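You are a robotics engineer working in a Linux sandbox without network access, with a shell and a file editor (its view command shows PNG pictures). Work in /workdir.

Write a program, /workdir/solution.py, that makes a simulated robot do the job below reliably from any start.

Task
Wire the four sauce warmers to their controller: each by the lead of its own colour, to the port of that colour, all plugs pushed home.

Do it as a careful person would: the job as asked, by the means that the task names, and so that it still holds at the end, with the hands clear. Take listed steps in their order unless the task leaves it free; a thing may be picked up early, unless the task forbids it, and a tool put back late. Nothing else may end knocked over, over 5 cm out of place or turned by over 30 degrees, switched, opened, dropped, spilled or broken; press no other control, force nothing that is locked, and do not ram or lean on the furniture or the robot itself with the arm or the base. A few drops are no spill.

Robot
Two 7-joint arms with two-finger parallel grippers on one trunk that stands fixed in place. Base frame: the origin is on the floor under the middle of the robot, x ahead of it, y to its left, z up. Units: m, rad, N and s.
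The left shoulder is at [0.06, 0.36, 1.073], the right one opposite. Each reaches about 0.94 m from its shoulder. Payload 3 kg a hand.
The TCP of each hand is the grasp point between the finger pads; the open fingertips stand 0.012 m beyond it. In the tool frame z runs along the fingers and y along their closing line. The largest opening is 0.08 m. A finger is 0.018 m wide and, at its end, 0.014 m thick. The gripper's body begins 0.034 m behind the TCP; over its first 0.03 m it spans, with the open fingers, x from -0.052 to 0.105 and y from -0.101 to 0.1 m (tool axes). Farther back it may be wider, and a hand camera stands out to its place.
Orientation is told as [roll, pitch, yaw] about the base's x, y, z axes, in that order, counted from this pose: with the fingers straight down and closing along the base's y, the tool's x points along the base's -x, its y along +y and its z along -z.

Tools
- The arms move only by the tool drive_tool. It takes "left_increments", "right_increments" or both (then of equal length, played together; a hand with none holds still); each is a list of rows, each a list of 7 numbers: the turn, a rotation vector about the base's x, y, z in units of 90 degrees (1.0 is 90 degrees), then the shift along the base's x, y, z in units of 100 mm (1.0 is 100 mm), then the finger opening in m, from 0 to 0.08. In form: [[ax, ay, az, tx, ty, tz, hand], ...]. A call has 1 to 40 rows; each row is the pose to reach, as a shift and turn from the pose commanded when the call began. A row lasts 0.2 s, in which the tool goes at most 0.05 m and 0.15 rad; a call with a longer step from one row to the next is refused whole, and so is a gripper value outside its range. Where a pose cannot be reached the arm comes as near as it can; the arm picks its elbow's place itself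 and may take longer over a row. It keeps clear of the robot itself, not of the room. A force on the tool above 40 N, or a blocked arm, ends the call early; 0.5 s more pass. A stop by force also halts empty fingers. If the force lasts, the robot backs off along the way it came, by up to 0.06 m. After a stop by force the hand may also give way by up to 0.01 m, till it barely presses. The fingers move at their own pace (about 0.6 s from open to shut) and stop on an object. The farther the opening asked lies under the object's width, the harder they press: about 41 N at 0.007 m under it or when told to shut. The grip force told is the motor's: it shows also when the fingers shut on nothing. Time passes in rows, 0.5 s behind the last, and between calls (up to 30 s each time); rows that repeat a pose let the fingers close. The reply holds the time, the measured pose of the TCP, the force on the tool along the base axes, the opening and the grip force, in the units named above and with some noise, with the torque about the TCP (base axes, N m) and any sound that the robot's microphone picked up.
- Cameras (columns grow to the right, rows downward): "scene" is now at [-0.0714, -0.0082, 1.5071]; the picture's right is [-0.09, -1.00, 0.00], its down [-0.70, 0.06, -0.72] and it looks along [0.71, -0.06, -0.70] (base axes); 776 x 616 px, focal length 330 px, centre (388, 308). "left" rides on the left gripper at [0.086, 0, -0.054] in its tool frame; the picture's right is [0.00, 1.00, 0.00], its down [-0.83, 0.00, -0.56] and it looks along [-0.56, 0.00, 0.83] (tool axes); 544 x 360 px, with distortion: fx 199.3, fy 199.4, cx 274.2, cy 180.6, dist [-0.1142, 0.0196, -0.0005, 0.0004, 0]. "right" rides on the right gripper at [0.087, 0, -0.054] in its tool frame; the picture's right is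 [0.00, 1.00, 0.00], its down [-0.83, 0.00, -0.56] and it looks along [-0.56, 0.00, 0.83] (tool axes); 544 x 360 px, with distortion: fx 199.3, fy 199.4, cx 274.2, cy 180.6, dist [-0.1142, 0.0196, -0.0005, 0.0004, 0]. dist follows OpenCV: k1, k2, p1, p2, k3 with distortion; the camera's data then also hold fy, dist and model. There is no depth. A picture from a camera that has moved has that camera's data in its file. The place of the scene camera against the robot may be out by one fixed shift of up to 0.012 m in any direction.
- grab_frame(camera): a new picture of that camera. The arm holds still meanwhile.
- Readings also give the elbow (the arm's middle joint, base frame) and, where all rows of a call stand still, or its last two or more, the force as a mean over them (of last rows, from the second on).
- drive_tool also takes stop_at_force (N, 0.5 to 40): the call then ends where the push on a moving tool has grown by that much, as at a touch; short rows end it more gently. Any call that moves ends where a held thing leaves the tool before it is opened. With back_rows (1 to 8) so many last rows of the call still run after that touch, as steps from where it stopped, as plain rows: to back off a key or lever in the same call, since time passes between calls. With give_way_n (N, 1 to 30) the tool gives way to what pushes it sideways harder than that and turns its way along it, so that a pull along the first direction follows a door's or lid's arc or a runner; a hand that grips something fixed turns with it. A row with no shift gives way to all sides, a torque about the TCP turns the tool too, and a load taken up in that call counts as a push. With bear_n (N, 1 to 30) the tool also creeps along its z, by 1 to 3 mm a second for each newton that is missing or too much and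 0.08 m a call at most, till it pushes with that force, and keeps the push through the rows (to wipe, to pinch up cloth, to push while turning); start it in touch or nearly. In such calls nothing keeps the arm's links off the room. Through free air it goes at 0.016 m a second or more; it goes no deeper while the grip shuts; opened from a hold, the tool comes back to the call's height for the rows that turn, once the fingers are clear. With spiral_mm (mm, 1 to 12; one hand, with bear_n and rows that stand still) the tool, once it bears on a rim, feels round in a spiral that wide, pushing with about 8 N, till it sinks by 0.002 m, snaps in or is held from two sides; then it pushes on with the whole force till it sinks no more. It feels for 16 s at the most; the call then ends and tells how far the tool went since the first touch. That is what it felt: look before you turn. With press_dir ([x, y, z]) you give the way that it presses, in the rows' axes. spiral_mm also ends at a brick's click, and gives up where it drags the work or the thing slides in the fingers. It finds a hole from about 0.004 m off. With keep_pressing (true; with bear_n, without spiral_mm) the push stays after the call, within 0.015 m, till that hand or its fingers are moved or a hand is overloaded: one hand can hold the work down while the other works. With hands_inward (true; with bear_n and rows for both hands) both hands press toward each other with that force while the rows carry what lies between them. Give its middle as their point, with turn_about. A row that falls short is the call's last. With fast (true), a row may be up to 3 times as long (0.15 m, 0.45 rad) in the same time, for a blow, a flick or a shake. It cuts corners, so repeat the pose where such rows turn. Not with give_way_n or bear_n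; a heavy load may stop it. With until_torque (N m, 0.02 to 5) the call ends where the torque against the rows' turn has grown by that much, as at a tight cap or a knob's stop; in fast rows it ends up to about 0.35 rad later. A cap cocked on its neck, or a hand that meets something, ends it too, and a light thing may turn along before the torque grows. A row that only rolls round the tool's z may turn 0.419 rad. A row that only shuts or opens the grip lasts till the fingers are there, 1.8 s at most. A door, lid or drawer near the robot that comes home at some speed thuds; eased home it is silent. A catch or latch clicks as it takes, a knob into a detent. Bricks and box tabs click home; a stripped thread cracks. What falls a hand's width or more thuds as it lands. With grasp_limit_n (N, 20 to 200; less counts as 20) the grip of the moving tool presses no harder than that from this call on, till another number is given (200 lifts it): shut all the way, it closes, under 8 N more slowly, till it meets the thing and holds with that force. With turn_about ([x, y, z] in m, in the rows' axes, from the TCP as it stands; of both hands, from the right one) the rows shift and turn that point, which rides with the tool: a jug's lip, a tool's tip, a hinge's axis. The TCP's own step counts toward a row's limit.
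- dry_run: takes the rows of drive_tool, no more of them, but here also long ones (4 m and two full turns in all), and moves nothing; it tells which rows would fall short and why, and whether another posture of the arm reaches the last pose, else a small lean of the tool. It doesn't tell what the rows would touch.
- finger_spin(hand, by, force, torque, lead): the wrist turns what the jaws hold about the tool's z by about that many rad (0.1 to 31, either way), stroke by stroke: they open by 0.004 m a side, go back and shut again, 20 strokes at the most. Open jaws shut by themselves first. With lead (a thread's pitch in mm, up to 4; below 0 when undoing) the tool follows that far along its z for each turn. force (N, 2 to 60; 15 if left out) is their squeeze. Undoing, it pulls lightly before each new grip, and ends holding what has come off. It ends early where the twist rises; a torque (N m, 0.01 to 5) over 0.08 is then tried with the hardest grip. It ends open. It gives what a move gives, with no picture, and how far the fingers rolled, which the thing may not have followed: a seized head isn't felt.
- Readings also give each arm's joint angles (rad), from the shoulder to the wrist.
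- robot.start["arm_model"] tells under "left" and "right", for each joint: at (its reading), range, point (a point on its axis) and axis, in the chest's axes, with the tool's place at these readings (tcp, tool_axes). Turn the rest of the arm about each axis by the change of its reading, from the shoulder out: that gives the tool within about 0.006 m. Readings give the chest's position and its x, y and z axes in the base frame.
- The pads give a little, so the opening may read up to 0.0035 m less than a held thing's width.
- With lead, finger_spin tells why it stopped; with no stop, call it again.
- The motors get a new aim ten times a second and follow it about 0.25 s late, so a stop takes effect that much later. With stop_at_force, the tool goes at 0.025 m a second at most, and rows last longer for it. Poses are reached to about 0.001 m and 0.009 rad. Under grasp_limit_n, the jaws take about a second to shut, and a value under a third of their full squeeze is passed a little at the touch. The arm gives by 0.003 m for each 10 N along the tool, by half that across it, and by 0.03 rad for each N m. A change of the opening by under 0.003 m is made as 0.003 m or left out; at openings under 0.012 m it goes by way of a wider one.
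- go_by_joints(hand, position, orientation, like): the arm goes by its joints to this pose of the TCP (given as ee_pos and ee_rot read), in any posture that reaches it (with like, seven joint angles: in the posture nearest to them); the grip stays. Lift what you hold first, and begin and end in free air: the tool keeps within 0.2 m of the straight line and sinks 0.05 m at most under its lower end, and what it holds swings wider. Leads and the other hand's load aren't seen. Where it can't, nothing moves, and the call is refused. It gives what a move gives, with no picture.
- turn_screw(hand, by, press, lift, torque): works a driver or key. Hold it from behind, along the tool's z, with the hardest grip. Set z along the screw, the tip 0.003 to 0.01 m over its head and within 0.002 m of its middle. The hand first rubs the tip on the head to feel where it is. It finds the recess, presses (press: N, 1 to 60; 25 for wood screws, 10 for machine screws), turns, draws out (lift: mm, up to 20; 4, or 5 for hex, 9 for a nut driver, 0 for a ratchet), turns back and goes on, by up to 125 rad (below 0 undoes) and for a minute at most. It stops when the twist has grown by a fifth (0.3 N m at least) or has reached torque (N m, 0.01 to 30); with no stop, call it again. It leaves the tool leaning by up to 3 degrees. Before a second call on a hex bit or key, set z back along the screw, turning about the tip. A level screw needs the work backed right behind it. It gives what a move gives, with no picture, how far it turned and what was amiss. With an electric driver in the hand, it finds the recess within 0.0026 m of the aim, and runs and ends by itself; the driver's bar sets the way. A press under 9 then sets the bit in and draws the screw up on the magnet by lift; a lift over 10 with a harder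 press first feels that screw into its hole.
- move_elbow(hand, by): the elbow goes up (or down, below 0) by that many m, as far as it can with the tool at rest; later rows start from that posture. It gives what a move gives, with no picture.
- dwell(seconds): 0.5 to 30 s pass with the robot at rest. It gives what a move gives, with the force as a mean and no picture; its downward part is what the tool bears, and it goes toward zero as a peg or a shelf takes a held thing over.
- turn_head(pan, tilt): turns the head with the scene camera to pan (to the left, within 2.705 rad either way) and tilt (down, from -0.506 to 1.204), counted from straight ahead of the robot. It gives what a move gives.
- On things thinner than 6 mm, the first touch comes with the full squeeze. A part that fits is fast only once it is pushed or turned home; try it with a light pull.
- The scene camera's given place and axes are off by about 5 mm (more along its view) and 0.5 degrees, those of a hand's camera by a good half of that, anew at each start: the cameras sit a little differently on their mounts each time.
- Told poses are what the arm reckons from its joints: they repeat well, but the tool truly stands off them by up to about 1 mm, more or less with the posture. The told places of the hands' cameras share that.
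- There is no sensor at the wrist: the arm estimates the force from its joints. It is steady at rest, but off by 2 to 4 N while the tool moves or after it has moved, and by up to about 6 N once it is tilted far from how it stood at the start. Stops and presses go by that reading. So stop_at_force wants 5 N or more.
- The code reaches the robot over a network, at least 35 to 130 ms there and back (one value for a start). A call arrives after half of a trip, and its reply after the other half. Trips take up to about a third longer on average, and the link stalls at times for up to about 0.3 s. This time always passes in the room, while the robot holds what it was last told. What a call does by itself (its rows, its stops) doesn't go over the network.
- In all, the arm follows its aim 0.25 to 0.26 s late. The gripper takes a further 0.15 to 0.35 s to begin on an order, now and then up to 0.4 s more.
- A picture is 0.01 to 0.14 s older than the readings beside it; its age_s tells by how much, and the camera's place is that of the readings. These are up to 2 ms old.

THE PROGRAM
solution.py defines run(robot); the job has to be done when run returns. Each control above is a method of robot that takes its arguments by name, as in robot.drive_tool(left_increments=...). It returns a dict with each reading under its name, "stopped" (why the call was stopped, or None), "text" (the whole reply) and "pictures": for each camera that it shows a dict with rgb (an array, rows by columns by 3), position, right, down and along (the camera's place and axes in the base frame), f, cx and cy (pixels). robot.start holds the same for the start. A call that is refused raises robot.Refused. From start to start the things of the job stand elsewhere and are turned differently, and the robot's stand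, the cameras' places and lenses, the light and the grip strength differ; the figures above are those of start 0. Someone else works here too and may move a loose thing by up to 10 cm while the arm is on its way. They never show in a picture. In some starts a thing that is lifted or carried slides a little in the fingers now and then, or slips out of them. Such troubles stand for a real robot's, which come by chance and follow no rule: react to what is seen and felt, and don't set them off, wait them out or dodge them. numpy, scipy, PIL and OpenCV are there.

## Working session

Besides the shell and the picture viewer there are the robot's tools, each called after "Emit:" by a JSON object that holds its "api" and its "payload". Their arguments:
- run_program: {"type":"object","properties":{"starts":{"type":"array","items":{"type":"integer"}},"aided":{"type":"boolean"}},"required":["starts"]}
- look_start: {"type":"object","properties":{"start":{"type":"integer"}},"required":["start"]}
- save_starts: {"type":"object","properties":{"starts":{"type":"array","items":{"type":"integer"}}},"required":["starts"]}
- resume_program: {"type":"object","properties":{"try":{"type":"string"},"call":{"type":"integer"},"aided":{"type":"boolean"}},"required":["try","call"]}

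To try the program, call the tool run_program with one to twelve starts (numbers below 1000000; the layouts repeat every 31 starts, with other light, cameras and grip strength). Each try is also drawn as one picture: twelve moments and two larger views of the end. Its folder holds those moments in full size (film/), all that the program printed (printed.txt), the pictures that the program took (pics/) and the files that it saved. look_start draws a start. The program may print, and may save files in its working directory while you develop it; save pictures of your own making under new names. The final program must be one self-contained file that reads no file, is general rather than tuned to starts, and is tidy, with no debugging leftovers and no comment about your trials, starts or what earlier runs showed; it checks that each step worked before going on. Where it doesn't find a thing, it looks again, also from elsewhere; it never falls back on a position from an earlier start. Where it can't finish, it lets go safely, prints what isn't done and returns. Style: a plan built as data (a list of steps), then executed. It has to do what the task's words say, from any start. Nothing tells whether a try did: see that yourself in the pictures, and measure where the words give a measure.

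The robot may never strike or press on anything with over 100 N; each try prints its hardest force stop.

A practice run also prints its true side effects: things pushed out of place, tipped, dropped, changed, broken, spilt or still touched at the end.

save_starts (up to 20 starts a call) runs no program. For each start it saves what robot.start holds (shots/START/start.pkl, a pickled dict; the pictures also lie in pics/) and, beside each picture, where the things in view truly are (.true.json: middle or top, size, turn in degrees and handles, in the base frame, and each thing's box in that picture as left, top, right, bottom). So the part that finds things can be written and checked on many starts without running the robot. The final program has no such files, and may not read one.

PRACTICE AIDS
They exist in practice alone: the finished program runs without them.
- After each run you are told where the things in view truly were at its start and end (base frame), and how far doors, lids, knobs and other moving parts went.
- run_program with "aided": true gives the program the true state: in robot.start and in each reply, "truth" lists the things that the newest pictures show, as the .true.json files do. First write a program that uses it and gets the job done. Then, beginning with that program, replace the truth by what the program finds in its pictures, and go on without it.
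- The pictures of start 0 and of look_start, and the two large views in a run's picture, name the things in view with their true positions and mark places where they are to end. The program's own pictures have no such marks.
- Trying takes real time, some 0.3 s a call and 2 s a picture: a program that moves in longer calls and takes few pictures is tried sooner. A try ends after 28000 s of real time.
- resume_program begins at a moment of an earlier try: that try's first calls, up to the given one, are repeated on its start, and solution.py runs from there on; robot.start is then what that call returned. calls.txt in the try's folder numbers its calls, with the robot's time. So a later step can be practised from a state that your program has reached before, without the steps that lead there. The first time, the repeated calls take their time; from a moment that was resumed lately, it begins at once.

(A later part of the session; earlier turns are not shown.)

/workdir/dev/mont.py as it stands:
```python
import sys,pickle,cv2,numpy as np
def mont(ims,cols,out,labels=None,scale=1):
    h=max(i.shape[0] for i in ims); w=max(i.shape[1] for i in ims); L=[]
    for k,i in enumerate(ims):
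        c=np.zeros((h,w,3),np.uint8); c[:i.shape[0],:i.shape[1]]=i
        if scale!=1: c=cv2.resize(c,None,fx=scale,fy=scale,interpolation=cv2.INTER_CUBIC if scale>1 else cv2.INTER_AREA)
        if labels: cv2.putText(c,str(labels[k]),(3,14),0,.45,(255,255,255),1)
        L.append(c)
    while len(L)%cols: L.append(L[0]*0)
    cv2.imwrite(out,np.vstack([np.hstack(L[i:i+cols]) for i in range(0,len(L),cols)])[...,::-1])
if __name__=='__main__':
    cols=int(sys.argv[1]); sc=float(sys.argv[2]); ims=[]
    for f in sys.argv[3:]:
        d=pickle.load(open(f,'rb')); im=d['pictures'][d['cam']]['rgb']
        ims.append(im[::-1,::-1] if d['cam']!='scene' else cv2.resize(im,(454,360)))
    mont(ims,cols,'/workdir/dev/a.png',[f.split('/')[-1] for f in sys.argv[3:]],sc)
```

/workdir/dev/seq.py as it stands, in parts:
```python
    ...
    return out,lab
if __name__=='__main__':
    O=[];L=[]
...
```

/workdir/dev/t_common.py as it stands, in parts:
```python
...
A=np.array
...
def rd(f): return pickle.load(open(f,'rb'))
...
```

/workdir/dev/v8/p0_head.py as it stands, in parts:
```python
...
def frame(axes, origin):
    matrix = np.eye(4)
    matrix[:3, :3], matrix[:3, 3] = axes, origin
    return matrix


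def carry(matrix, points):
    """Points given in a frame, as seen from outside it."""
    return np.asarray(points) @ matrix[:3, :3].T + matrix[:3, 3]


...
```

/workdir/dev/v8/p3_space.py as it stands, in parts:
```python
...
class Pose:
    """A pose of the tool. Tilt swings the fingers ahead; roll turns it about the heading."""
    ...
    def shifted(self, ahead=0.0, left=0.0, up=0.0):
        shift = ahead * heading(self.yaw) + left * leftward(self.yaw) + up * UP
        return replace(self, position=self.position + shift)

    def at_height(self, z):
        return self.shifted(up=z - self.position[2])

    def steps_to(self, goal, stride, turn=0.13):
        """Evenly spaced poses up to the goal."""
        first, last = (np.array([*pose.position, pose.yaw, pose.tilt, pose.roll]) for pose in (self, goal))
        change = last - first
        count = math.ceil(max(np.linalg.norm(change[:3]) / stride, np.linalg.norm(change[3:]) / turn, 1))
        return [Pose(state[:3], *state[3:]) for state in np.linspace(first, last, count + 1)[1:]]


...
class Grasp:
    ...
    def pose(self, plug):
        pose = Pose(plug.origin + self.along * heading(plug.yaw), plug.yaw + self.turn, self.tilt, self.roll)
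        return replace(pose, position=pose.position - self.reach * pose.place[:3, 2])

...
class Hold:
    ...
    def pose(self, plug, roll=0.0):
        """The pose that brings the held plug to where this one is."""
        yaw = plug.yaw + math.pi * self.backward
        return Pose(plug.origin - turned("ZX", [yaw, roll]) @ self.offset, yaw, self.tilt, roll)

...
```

View /workdir/dev/a.png

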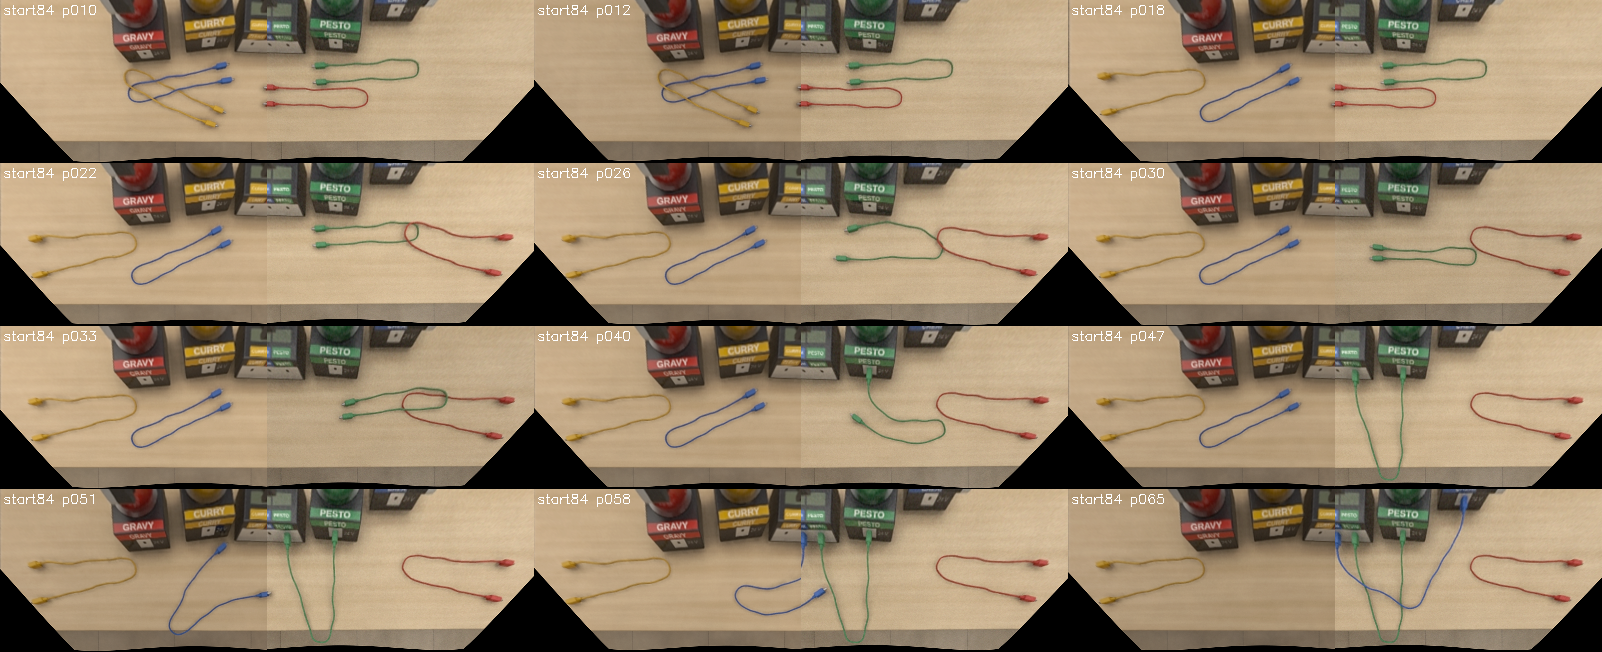

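```bash
cd /workdir/dev; cat > t_ik.py <<'E'
from t_common import *
np.set_printoptions(precision=2)
M=rd('/workdir/shots/0/start.pkl')['arm_model']['right']; CH=A([0,0,1.073])
at,rng,pt,ax=(A(M[k]) for k in('at','range','point','axis')); pt=pt+CH
T0=frame(A(M['tool_axes']).T,A(M['tcp'])+CH)
def fk(q):
    T=np.eye(4); P=[]
    for i in range(7):
        P.append(carry(T,pt[i])); R=Rotation.from_rotvec(ax[i]/np.linalg.norm(ax[i])*(q[i]-at[i])).as_matrix(); T=T@frame(R,pt[i]-R@pt[i])
    return T@T0,A(P)
def ik(pose,q0,w=.02):
    G=pose.place
    def f(q):
        T,_=fk(q); return np.r_[(T[:3,3]-G[:3,3])*10,Rotation.from_matrix(T[:3,:3]@G[:3,:3].T).as_rotvec()*2,(q-q0)*w]
    r=least_squares(f,np.clip(q0,rng[:,0]+.021,rng[:,1]-.021),bounds=(rng[:,0]+.02,rng[:,1]-.02),max_nfev=30); return r.x,np.linalg.norm(r.fun[:6])
def clear(q,edge=.5):
    _,P=fk(q); S=np.vstack([np.linspace(P[3],P[4],20),np.linspace(P[5],P[6],5)])
    return np.hypot(np.maximum(edge-S[:,0],0),np.maximum(np.abs(S[:,2]-.72)-.02,0)).min()
def follow(way,q):
    worst=0
    for a,b in zip(way,way[1:]):
        for p in a.steps_to(b,.05,.2): q,e=ik(p,q); worst=max(worst,e)
    return q,worst
if __name__=='__main__':
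  rest=Pose(A([.47,-.42,1.01]),0,0); q0,_=ik(rest,at)
  for y,z in ((0,.47),(-.25,.47),(0,.6),(-.25,.6)):
    for tilt in (1.2,1.0):
      out=[]
      for turn in (0,.3,.6,.9,1.1):
        goal=Pose(A([.5,y,z]),turn,tilt); before=goal.shifted(-.06); outside=replace(before,position=A([.39,before.position[1],z+.05]))
        q,e=follow([rest,replace(outside,tilt=.3).at_height(.91),outside,before,goal],q0)
        out.append('%.1f: c%.3f e%.2f j5 %.1f j6 %.1f'%(turn,clear(q),e,q[4],q[5]))
      print(y,z,tilt,' | '.join(out),flush=True)
E
python3 t_ik.py
```

```text
0 0.47 1.2 0.0: c0.130 e0.93 j5 -0.4 j6 0.1 | 0.3: c0.114 e0.91 j5 -2.8 j6 1.2 | 0.6: c0.085 e1.08 j5 -2.8 j6 0.9 | 0.9: c0.120 e1.02 j5 -0.7 j6 -0.6 | 1.1: c0.106 e0.00 j5 2.7 j6 1.2
0 0.47 1.0 0.0: c0.119 e0.63 j5 -0.4 j6 0.0 | 0.3: c0.097 e0.61 j5 -2.8 j6 1.0 | 0.6: c0.066 e0.75 j5 -2.8 j6 0.7 | 0.9: c0.127 e0.79 j5 -0.5 j6 -0.6 | 1.1: c0.090 e0.00 j5 2.7 j6 1.0
-0.25 0.47 1.2 0.0: c0.101 e1.23 j5 -2.8 j6 1.3 | 0.3: c0.141 e0.27 j5 2.7 j6 1.4 | 0.6: c0.122 e0.00 j5 2.5 j6 1.3 | 0.9: c0.097 e0.00 j5 2.2 j6 1.3 | 1.1: c0.083 e0.00 j5 2.2 j6 1.4
-0.25 0.47 1.0 0.0: c0.089 e0.92 j5 -2.8 j6 1.1 | 0.3: c0.116 e0.27 j5 2.8 j6 1.1 | 0.6: c0.100 e0.00 j5 2.6 j6 1.1 | 0.9: c0.079 e0.00 j5 2.3 j6 1.1 | 1.1: c0.070 e0.00 j5 2.3 j6 1.2
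0 0.6 1.2 0.0: c0.095 e0.47 j5 -0.2 j6 -0.1 | 0.3: c0.083 e0.71 j5 -2.8 j6 1.3 | 0.6: c0.072 e0.89 j5 -2.8 j6 1.0 | 0.9: c0.042 e0.73 j5 -0.7 j6 -0.6 | 1.1: c0.063 e0.00 j5 2.7 j6 1.2
0 0.6 1.0 0.0: c0.096 e0.01 j5 1.3 j6 -0.4 | 0.3: c0.078 e0.40 j5 -2.8 j6 1.2 | 0.6: c0.064 e0.56 j5 -2.8 j6 0.8 | 0.9: c0.045 e0.71 j5 -0.4 j6 -0.6 | 1.1: c0.050 e0.00 j5 2.6 j6 1.0
-0.25 0.6 1.2 0.0: c0.063 e1.00 j5 -2.8 j6 1.4 | 0.3: c0.088 e0.53 j5 2.8 j6 1.5 | 0.6: c0.098 e0.03 j5 2.8 j6 1.6 | 0.9: c0.075 e0.00 j5 2.2 j6 1.3 | 1.1: c0.059 e0.00 j5 2.1 j6 1.5
-0.25 0.6 1.0 0.0: c0.062 e0.69 j5 -2.8 j6 1.2 | 0.3: c0.074 e0.45 j5 2.8 j6 1.2 | 0.6: c0.077 e0.00 j5 2.6 j6 1.0 | 0.9: c0.060 e0.00 j5 2.3 j6 1.1 | 1.1: c0.060 e0.00 j5 0.2 j6 -0.2
```

```bash
cd /workdir/dev; wc -l p*.py; cat p0_head.py; cat p3_space.py
```

```text
   142 p0_head.py
   428 p1_vision.py
   187 p2_plugs.py
   194 p3_space.py
   168 p4_arm.py
   359 p5_bench.py
   806 p6_job.py
  2284 total
"""Wire four sauce warmers to their controller, each by the lead of its own colour.

The hand cameras are first calibrated on the robot's own fingertips. The boxes and
plugs are then found by fitting their shapes to the pictures. The plan is a list of
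steps, one for each socket: fetch a plug of its colour, push it home, check the seat.
"""
import collections
import contextlib
import copy
import functools
import itertools
import math
from dataclasses import dataclass, field, replace

import cv2
import numpy as np
from scipy.optimize import least_squares
from scipy.spatial.transform import Rotation

HANDS = ("left", "right")
SIDE = {"left": 1, "right": -1}
UP = np.array([0.0, 0.0, 1.0])
CONTROLLER = "controller"      # the warmers go by their colours

# Sizes of the things, in metres.
BENCH_HEIGHT = 0.74            # first guess for the search; then measured by touch
TOP_THICKNESS = 0.04           # of the table
SOCKET_HEIGHT = 0.0342         # over the table
BASE_HEIGHT = 0.062            # of the controller, and of a warmer without its pot
WARMER_SIZE = 0.13, 0.115      # depth and width
CONTROLLER_SIZE = 0.12, 0.2
POT_SETBACK = 0.077            # of the pot's axis behind the warmer's front
POT = (0.043, 0.12), (0.012, 0.137)   # radius and top of the pot and of its knob
KNOB_WIDTH = 0.02
REAR_FEET = 0.118              # behind the warmer's front
PORT_PITCH = 0.0444
PLUG_HALF_WIDTH = 0.0065
PLUG_HALF_LENGTH = 0.0135      # of the square body
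PLUG_TIP = 0.0235              # from the middle of the body
PLUG_TAIL = 0.0245
PLUG_ROUNDING = 0.002
PIN_LENGTH = PLUG_TIP - PLUG_HALF_LENGTH
LEAD_LENGTH = 0.51
LEAD_RADIUS = 0.002
FINE_STEP = 0.00025            # between the points at which a held plug is measured
TRACE_STEP = 0.004             # between the spots at which a lead is traced
EDGE_MARGIN = 0.03             # a plug nearer to the table's edge isn't safe from falling
TABLE_END = 0.68               # how far to either side of the controller the table is used
ASIDE = 0.36                   # a plug farther out than this is clear of the leads being wired
APRON = 0.085                  # how far behind a plugged-in plug its lead comes down to the table

# The hand.
FINGERTIP = 0.012              # beyond the TCP
FINGER_GAP = 0.022             # opening that goes round a plug
THINNEST = 0.001               # fingers that shut farther than this hold nothing, not even a lead
KNOB_GAP = 0.035               # and round a pot's knob
SHOULDER = np.array([0.06, 0.36, 1.073])
TILT = 0.3                     # at work; keeps the gripper's body back from the pots
REACHING_TILT = 1.2            # for a plug that hangs in front of the table
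REACHING_TURNS = 0.9, 1.1, 0.6, 0.3, 0.0   # of the hand toward the robot's middle, for the same
TWIST = 0.28                   # from one end of a stroke to the other, in working a plug in
STIFFNESS = 3500.0             # of the arm, in newtons a metre
TRAVEL_HEIGHT = 0.17           # of the TCP over the table; clears the pots
HOIST_HEIGHT = 0.7             # a lead held by one plug hangs clear of the table
PASSING_GRIP = 0.045           # how far under a plug the other hand takes its lead
TIPPING = 0.15                 # lean of a warmer that lets a lead out from under its front feet
TOW_HEIGHT = 0.015             # by which a pinched lead is lifted
CARRY_HEIGHTS = 0.098, 0.115, 0.135, TRAVEL_HEIGHT   # the lower, the less the rest of the lead stirs

# The way of the hand in laying a lead aside: in from the edge, out from the middle, height, yaw.
WAITING_COURSE = ((0.08, 0.57, 0.55, -1.57), (0.08, 0.46, 0.44, -1.57), (0.11, 0.42, 0.38, -0.52),
                  (0.15, 0.42, 0.33, 0.52), (0.18, 0.46, 0.27, 1.57), (0.18, 0.62, 0.12, 1.57))

# Turns of the hand against a plug, and its leans as (tilt, roll), that a grasp may have.
GRASP_TURNS = [spin + turn for spin in (0.0, math.pi) for turn in (0.0, 0.22, -0.22, 0.45, -0.45)]
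GRASP_LEANS = [(tilt, roll) for tilt in (TILT, 0.15, 0.0) for roll in (0.0, 0.12, -0.12, 0.23, -0.23, 0.33, -0.33)]

# Turns of the hand toward the robot's middle, and its tilts, with which it may take a warmer's knob.
KNOB_GRIPS = (0.0, 0.2), (0.6, 0.3), (1.2, 0.3), (0.0, 0.4), (0.0, 0.6)

# Where along a covered plug the open fingers may come down, to slide up to its body from there.
GRASP_ENTRIES = -0.024, -0.034, -0.046, 0.036, 0.048

# Shifts of the places from which the hands look over the table: ahead, outward, up.
VANTAGE_SHIFTS = (0.0, 0.0, 0.0), (0.02, 0.2, 0.0), (-0.05, 0.09, -0.04), (0.04, -0.07, -0.05)

# Colours as (log red/green, log green/blue).
WOOD = np.array([0.18, 0.27])
COLOURS = {
    "green": np.array([-0.50, 0.42]),
    "blue": np.array([-0.37, -0.50]),
    "yellow": np.array([0.32, 1.15]),
    "red": np.array([1.00, 0.20]),
}


# ---------------------------------------------------------------- geometry

def heading(yaw):
    return np.array([math.cos(yaw), math.sin(yaw), 0.0])


def leftward(yaw):
    return heading(yaw + math.pi / 2)


def wrap(angle):
    return (angle + math.pi) % (2 * math.pi) - math.pi


def turned(order, angles):
    return Rotation.from_euler(order, angles).as_matrix()


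def frame(axes, origin):
    matrix = np.eye(4)
    matrix[:3, :3], matrix[:3, 3] = axes, origin
    return matrix


def carry(matrix, points):
    """Points given in a frame, as seen from outside it."""
    return np.asarray(points) @ matrix[:3, :3].T + matrix[:3, 3]


def grid(*axes):
    return np.array(list(itertools.product(*axes)), float)


def ramp(values, low, high):
    return np.clip((values - low) / (high - low), 0.0, 1.0)


FINGERS_DOWN = np.diag([-1.0, 1.0, -1.0])


def told_tool(readings, hand):
    """The tool's frame from a set of readings."""
    axes = turned("xyz", readings[hand + "_ee_rot"]) @ FINGERS_DOWN
    return frame(axes, readings[hand + "_ee_pos"])




# ---------------------------------------------------------------- room for the hand

@dataclass(frozen=True)
class Pose:
    """A pose of the tool. Tilt swings the fingers ahead; roll turns it about the heading."""
    position: np.ndarray
    yaw: float
    tilt: float = TILT
    roll: float = 0.0

    @property
    def place(self):
        return frame(turned("ZXY", [self.yaw, self.roll, -self.tilt]) @ FINGERS_DOWN, self.position)

    def moved_to(self, place):
        """The pose of a frame of the tool, with the count of turns nearest to this one's."""
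        yaw, roll, pitch = Rotation.from_matrix(place[:3, :3] @ FINGERS_DOWN).as_euler("ZXY")
        return Pose(place[:3, 3], self.yaw + wrap(yaw - self.yaw), -pitch, roll)

    def swung(self, pivot, rotation_vector):
        swing = Rotation.from_rotvec(rotation_vector).as_matrix()
        return self.moved_to(frame(swing, pivot - swing @ pivot) @ self.place)

    def shifted(self, ahead=0.0, left=0.0, up=0.0):
        shift = ahead * heading(self.yaw) + left * leftward(self.yaw) + up * UP
        return replace(self, position=self.position + shift)

    def at_height(self, z):
        return self.shifted(up=z - self.position[2])

    def steps_to(self, goal, stride, turn=0.13):
        """Evenly spaced poses up to the goal."""
        first, last = (np.array([*pose.position, pose.yaw, pose.tilt, pose.roll]) for pose in (self, goal))
        change = last - first
        count = math.ceil(max(np.linalg.norm(change[:3]) / stride, np.linalg.norm(change[3:]) / turn, 1))
        return [Pose(state[:3], *state[3:]) for state in np.linspace(first, last, count + 1)[1:]]


def hand_points():
    """Points over the gripper's body, its camera and the wrist, in the tool frame."""
    points = [grid([0.075, 0.093, 0.11], [-0.02, 0.0, 0.02], [-0.04, -0.06, -0.08])]
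    for y in np.linspace(-0.102, 0.102, 21):
        front = np.interp(abs(y), [0.018, 0.102], [-0.052, -0.021])
        back = np.interp(abs(y), [0.03, 0.102], [0.032, 0.021])
        points.append(grid(np.linspace(front, back, 5), [y], [-0.034]))
        points.append(grid([front, back], [y], [-0.055, -0.075, -0.1]))
    for angle in np.arange(12) * math.pi / 6:
        points.append(grid([0.05 * math.cos(angle)], [0.05 * math.sin(angle)], [-0.11, -0.14]))
    return np.vstack(points)


HAND_POINTS = hand_points()


@functools.lru_cache(maxsize=64)
def finger_points(opening):
    """Points over both fingers, in the tool frame."""
    tips = grid([-0.009, 0.009], opening / 2 + np.array([0.0, 0.014]), [FINGERTIP, 0.006, 0.0, -0.01])
    roots = grid([-0.011, 0.011], [opening / 2 + 0.027], [-0.024])
    one = np.vstack([tips, roots])
    return np.vstack([one, one * [1, -1, 1]])


def hand_at(poses, opening):
    """Points over the whole hand at each of these poses, in the base frame."""
    points = np.vstack([HAND_POINTS, finger_points(opening)])
    return np.array([carry(pose.place, points) for pose in poses])


def outside_by(excess):
    """Distance from a solid, given how far points lie beyond each of its bounds."""
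    return np.linalg.norm(np.maximum(excess, 0), axis=-1) + np.minimum(excess.max(-1), 0)


def distance_from_box(box, points):
    local = carry(np.linalg.inv(box.place), points) + SOCKET_HEIGHT * UP
    depth, width = WARMER_SIZE if box.is_warmer else CONTROLLER_SIZE
    half = np.array([depth, width, BASE_HEIGHT]) / 2
    distance = outside_by(np.abs(local - half * [1, 0, 1]) - half)
    if box.is_warmer:
        from_axis = np.hypot(local[..., 0] - POT_SETBACK, local[..., 1])
        for radius, top in POT:
            distance = np.minimum(distance, outside_by(np.stack([from_axis - radius, local[..., 2] - top], -1)))
    return distance


def distance_from_plug(plug, points):
    local = carry(np.linalg.inv(plug.place), points)
    return outside_by(np.abs(local) - [PLUG_TIP, PLUG_HALF_WIDTH, PLUG_HALF_WIDTH])


def plug_corners(plug):
    """Corner points round a plug, in the base frame."""
    return carry(plug.place, grid([-PLUG_TAIL, PLUG_TIP], [-0.008, 0.008], [-0.008, 0.008]))


def plug_body(plug):
    """The corners of a plug's square body, with a margin for blur."""
    return carry(plug.place, grid([-0.016, 0.016], [-0.009, 0.009], [-0.0065, 0.0075]))


def box_outlines(box):
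    """Corner points of each convex part of a box, in the base frame."""
    depth, width = WARMER_SIZE if box.is_warmer else CONTROLLER_SIZE
    parts = [grid([0, depth], [-width / 2, width / 2], [0.004, BASE_HEIGHT])]
    if box.is_warmer:
        (radius, top), _ = POT
        ring = [heading(angle) * (radius + 0.004) + [POT_SETBACK, 0, 0] for angle in np.arange(12) * math.pi / 6]
        parts.append(np.vstack([ring + BASE_HEIGHT * UP, ring + top * UP]))
    return [carry(box.place, part - SOCKET_HEIGHT * UP) for part in parts]


def footprint(box):
    """Points over the middle of a box's base, in the base frame."""
    depth, width = WARMER_SIZE if box.is_warmer else CONTROLLER_SIZE
    return carry(box.place, grid(depth * np.linspace(0.1, 0.9, 5), width * np.linspace(-0.4, 0.4, 5), [0.0]))


def skirt(warmer):
    """Points where a lead would lie against the front and the sides of a warmer, in the base frame."""
    depth, half = WARMER_SIZE[0], WARMER_SIZE[1] / 2 + LEAD_RADIUS
    corners = np.array([[depth, -half, 0], [-LEAD_RADIUS, -half, 0], [-LEAD_RADIUS, half, 0], [depth, half, 0]])
    points = np.vstack([np.linspace(start, end, 120) for start, end in zip(corners, corners[1:])])
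    return carry(warmer.place, points + (LEAD_RADIUS - SOCKET_HEIGHT) * UP)


@dataclass(frozen=True)
class Grasp:
    """A way to take a plug or a lead off the table."""
    along: float = 0.0          # where the fingers meet it, from its middle toward the pin
    turn: float = 0.0           # of the hand against it; it swings into line as the fingers shut
    tilt: float = TILT
    roll: float = 0.0
    clearance: float = 0.001    # of the fingertips over what it lies on
    entry: float = 0.0          # how far along from there they come down, to push a covering lead off

    @property
    def kind(self):
        return "sliding" if self.entry else "direct"

    @property
    def opening(self):
        return FINGER_GAP * (1 + abs(math.tan(self.turn)))

    @property
    def backward(self):
        return math.cos(self.turn) < 0

    @property
    def reach(self):
        """How far beyond the TCP the plug's axis comes to lie."""
        place = Pose(np.zeros(3), 0.0, self.tilt, self.roll).place
        lowest = carry(place, finger_points(self.opening))[:, 2].min()
        return (self.clearance - PLUG_HALF_WIDTH - lowest) / -place[2, 2]

    def pose(self, plug):
        pose = Pose(plug.origin + self.along * heading(plug.yaw), plug.yaw + self.turn, self.tilt, self.roll)
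        return replace(pose, position=pose.position - self.reach * pose.place[:3, 2])

    def entry_pose(self, plug):
        return replace(self, along=self.along + self.entry).pose(plug)


@dataclass(frozen=True)
class Hold:
    """How a plug sits in the fingers."""
    colour: str
    offset: np.ndarray          # of its middle from the TCP: ahead, left, up
    tilt: float                 # of the tool when the plug is level
    backward: bool = False      # the pin points at the camera
    sure: bool = True           # the plug can't have moved since it was last seen
    least_opening: float = 0.009    # at less than this, it has slipped out

    def pose(self, plug, roll=0.0):
        """The pose that brings the held plug to where this one is."""
        yaw = plug.yaw + math.pi * self.backward
        return Pose(plug.origin - turned("ZX", [yaw, roll]) @ self.offset, yaw, self.tilt, roll)

    def plug(self, pose):
        """Where the held plug is at a pose of the hand."""
        origin = pose.position + turned("ZX", [pose.yaw, pose.roll]) @ self.offset
        return Plug(self.colour, origin, pose.yaw + math.pi * self.backward)

    def corrected(self, rise, pitch, share):
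        """The hold of a plug whose front has risen and whose pin points up; a share of that is tilted away."""
        offset = self.offset + UP * (rise - PLUG_HALF_LENGTH * pitch + PLUG_TIP * (1 - share) * pitch)
        return replace(self, offset=turned("y", share * pitch) @ offset, tilt=self.tilt - share * pitch)


def plain_hold(colour):
    """The hold that the plain grasp gives."""
    return Hold(colour, Grasp().reach * np.array([math.sin(TILT), 0.0, -math.cos(TILT)]), TILT)
```

```bash
cd /workdir/dev; cat p4_arm.py
```

```text
# ---------------------------------------------------------------- arms

class Trouble(Exception):
    """Something didn't go as planned; the robot has to look again."""


class Arm:
    """One arm with its gripper and its camera."""

    def __init__(self, robot, hand):
        self.robot, self.hand, self.side = robot, hand, SIDE[hand]
        self.eye = Eye(robot.start, hand)
        self.pose = Pose(np.zeros(3), 0.0)
        self.read(robot.start)
        self.asked_opening = min(self.opening, 0.08)
        self.hold = None            # how it holds a plug, if it does
        self.rest_joints = None     # its posture when it first stood at rest

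    def read(self, reply):
        self.pose = self.pose.moved_to(told_tool(reply, self.hand))
        self.opening = reply[self.hand + "_opening"]
        self.force = np.array(reply[self.hand + "_wrist_force"])
        self.joints = np.array(reply[self.hand + "_joint angles"])

    @property
    def is_holding(self):
        return self.hold is not None and self.opening > self.hold.least_opening

    def unwound(self, pose):
        """The same pose, with the count of turns that suits the wrist."""
        middle = -0.87 * self.side
        return replace(pose, yaw=middle + wrap(pose.yaw - middle))

    def spare_reach(self, pose):
        """Roughly how much farther the arm could stretch at this pose; below zero it falls short."""
        if abs(self.unwound(pose).yaw + 0.87 * self.side) > 2.9:
            return -1.0
        along = pose.place[:3, 2]
        wrist = pose.position - 0.207 * along - SHOULDER * [1, self.side, 1]
        return 0.712 - math.hypot(wrist @ along, np.linalg.norm(np.cross(wrist, along)) - 0.088)

    def within_reach(self, pose):
        """The pose, drawn toward the shoulder as far as it has to be."""
        inward = (SHOULDER * [1, self.side, 1] - pose.position) * [1, 1, 0]
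        nearer = [replace(pose, position=pose.position + share * inward) for share in np.arange(0, 0.4, 0.01)]
        return next((pose for pose in nearer if self.spare_reach(pose) > 0.01), pose)

    def can_follow(self, corners, stride=0.3):
        """Whether the arm could go through these poses from where it is."""
        try:
            reply = self.robot.dry_run(**self.rows(self.path(corners, stride, 0.8)))
        except self.robot.Refused:
            return False
        return f"{self.hand} hand would fall short" not in reply

    def path(self, corners, stride, turn=0.13):
        """Poses along straight legs from the present pose through these."""
        corners = [self.unwound(pose) for pose in corners]
        legs = zip([self.pose, *corners], corners)
        return [pose for start, goal in legs for pose in start.steps_to(goal, stride, turn)]

    def rows(self, poses):
        """The increments that lead from the present pose through these."""
        start = self.pose.place
        rows = []
        for pose in poses:
            turn = Rotation.from_matrix(pose.place[:3, :3] @ start[:3, :3].T).as_rotvec() / (math.pi / 2)
            shift = (pose.position - self.pose.position) / 0.1
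            rows.append([float(value) for value in (*turn, *shift, self.asked_opening)])
        return {self.hand + "_increments": rows}

    def drive(self, poses, **options):
        try:
            reply = self.robot.drive_tool(**self.rows(poses), **options)
        except self.robot.Refused as refusal:
            raise Trouble(f"a move of the {self.hand} arm was refused: {refusal}")
        self.read(reply)
        return reply

    def follow(self, goal, stride, **options):
        """Move straight to a pose. Returns why the arm was stopped, if it was."""
        goal = self.unwound(goal)
        while True:
            poses = self.path([goal], stride)
            batch = poses[:20]
            stopped = self.drive(batch, **options)["stopped"]
            if stopped:
                return stopped
            if np.linalg.norm(self.pose.position - batch[-1].position) > 0.008 or abs(self.pose.yaw - batch[-1].yaw) > 0.08:
                raise Trouble(f"the {self.hand} arm fell short")
            if len(batch) == len(poses):
                return None

    def go(self, goal, stride=0.04):
        """Move through free air."""
        stopped = self.follow(goal, stride)
        if stopped:
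            raise Trouble(f"the {self.hand} arm was stopped: {stopped}")

    def feel(self, goal, force=8.0, enough=0.001, stride=0.004):
        """Move gently toward a pose till something is touched. Returns how far off it still is.

        The force reading jumps at times, so a stop counts only if the hand gets no farther.
        """
        off = math.inf
        for _ in range(6):
            stopped = self.follow(goal, stride, stop_at_force=force)
            before, off = off, np.linalg.norm(goal.position - self.pose.position)
            if not stopped or off < enough or before - off < 0.002 or np.linalg.norm(self.force) > 10:
                break
        return off

    def touch(self, goal, doubt):
        """Go down till the table is touched; that may be short of the goal by up to the doubt."""
        return self.feel(goal.shifted(up=doubt), 6.0) < 0.003 and self.feel(goal, 6.0, doubt, 0.001) < doubt

    def haul(self, goal):
        """Move with a lead in tow, and slacken it if it catches on something."""
        start = self.pose
        for _ in range(2):
            stopped = self.follow(goal, 0.02, stop_at_force=10.0)
            if self.hold and not self.is_holding:
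                raise Trouble(f"the {self.hold.colour} plug slipped out of the fingers")
            if not stopped:
                return
            note('haul stop', self.force, self.opening)
            if np.linalg.norm(self.force) > 9:
                break
        self.go(self.pose.steps_to(start, 0.03, 0.3)[0], 0.02)
        raise Trouble(f"the {self.hand} hand or its lead is caught")

    def nudge(self, shift):
        """Shift the aim as it stands, and let the arm settle."""
        return self.drive([replace(self.pose, position=self.pose.position + shift)] * 2)

    def twist(self, hold, shift, angles):
        """Shift the aim likewise, while rolling to and fro about the held plug's axis."""
        plug, corners = hold.plug(self.pose), []
        strokes = round(2 * TWIST / np.ptp(angles))
        for count, angle in enumerate([*angles * strokes, 0.0]):
            pose = hold.pose(replace(plug, origin=plug.origin + shift * (1.0 if count else 0.5)), self.pose.roll + angle)
            corners += [replace(pose, tilt=self.pose.tilt)] * 2
        return self.drive(self.path(corners, 0.01, 0.145))

    def shake(self):
        """Shake the hand from side to side, so that whatever clings to a hanging lead slides off."""
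        self.drive([replace(self.pose, position=self.pose.position + [0.0, 0.05 * swing, 0.0])
                    for swing in (1, -1, 1, -1, 1, -1, 0, 0)], fast=True)

    def grip(self, opening):
        self.asked_opening = opening
        self.drive([self.pose] * 2)

    def straighten(self):
        """At the resting place, undo any drift of the arm's posture."""
        if self.rest_joints is None:
            self.rest_joints = self.joints
        elif np.abs(self.joints - self.rest_joints).max() > 0.6:
            note('straighten', self.joints, self.rest_joints)
            with contextlib.suppress(self.robot.Refused):
                self.read(self.robot.go_by_joints(hand=self.hand, position=self.pose.position.tolist(),
                                                  orientation=[0.0, 0.0, 0.0], like=self.rest_joints.tolist()))

    def look(self):
        picture = self.robot.grab_frame(camera=self.hand)["pictures"][self.hand]
        return View(picture, self.eye, self.opening)
```

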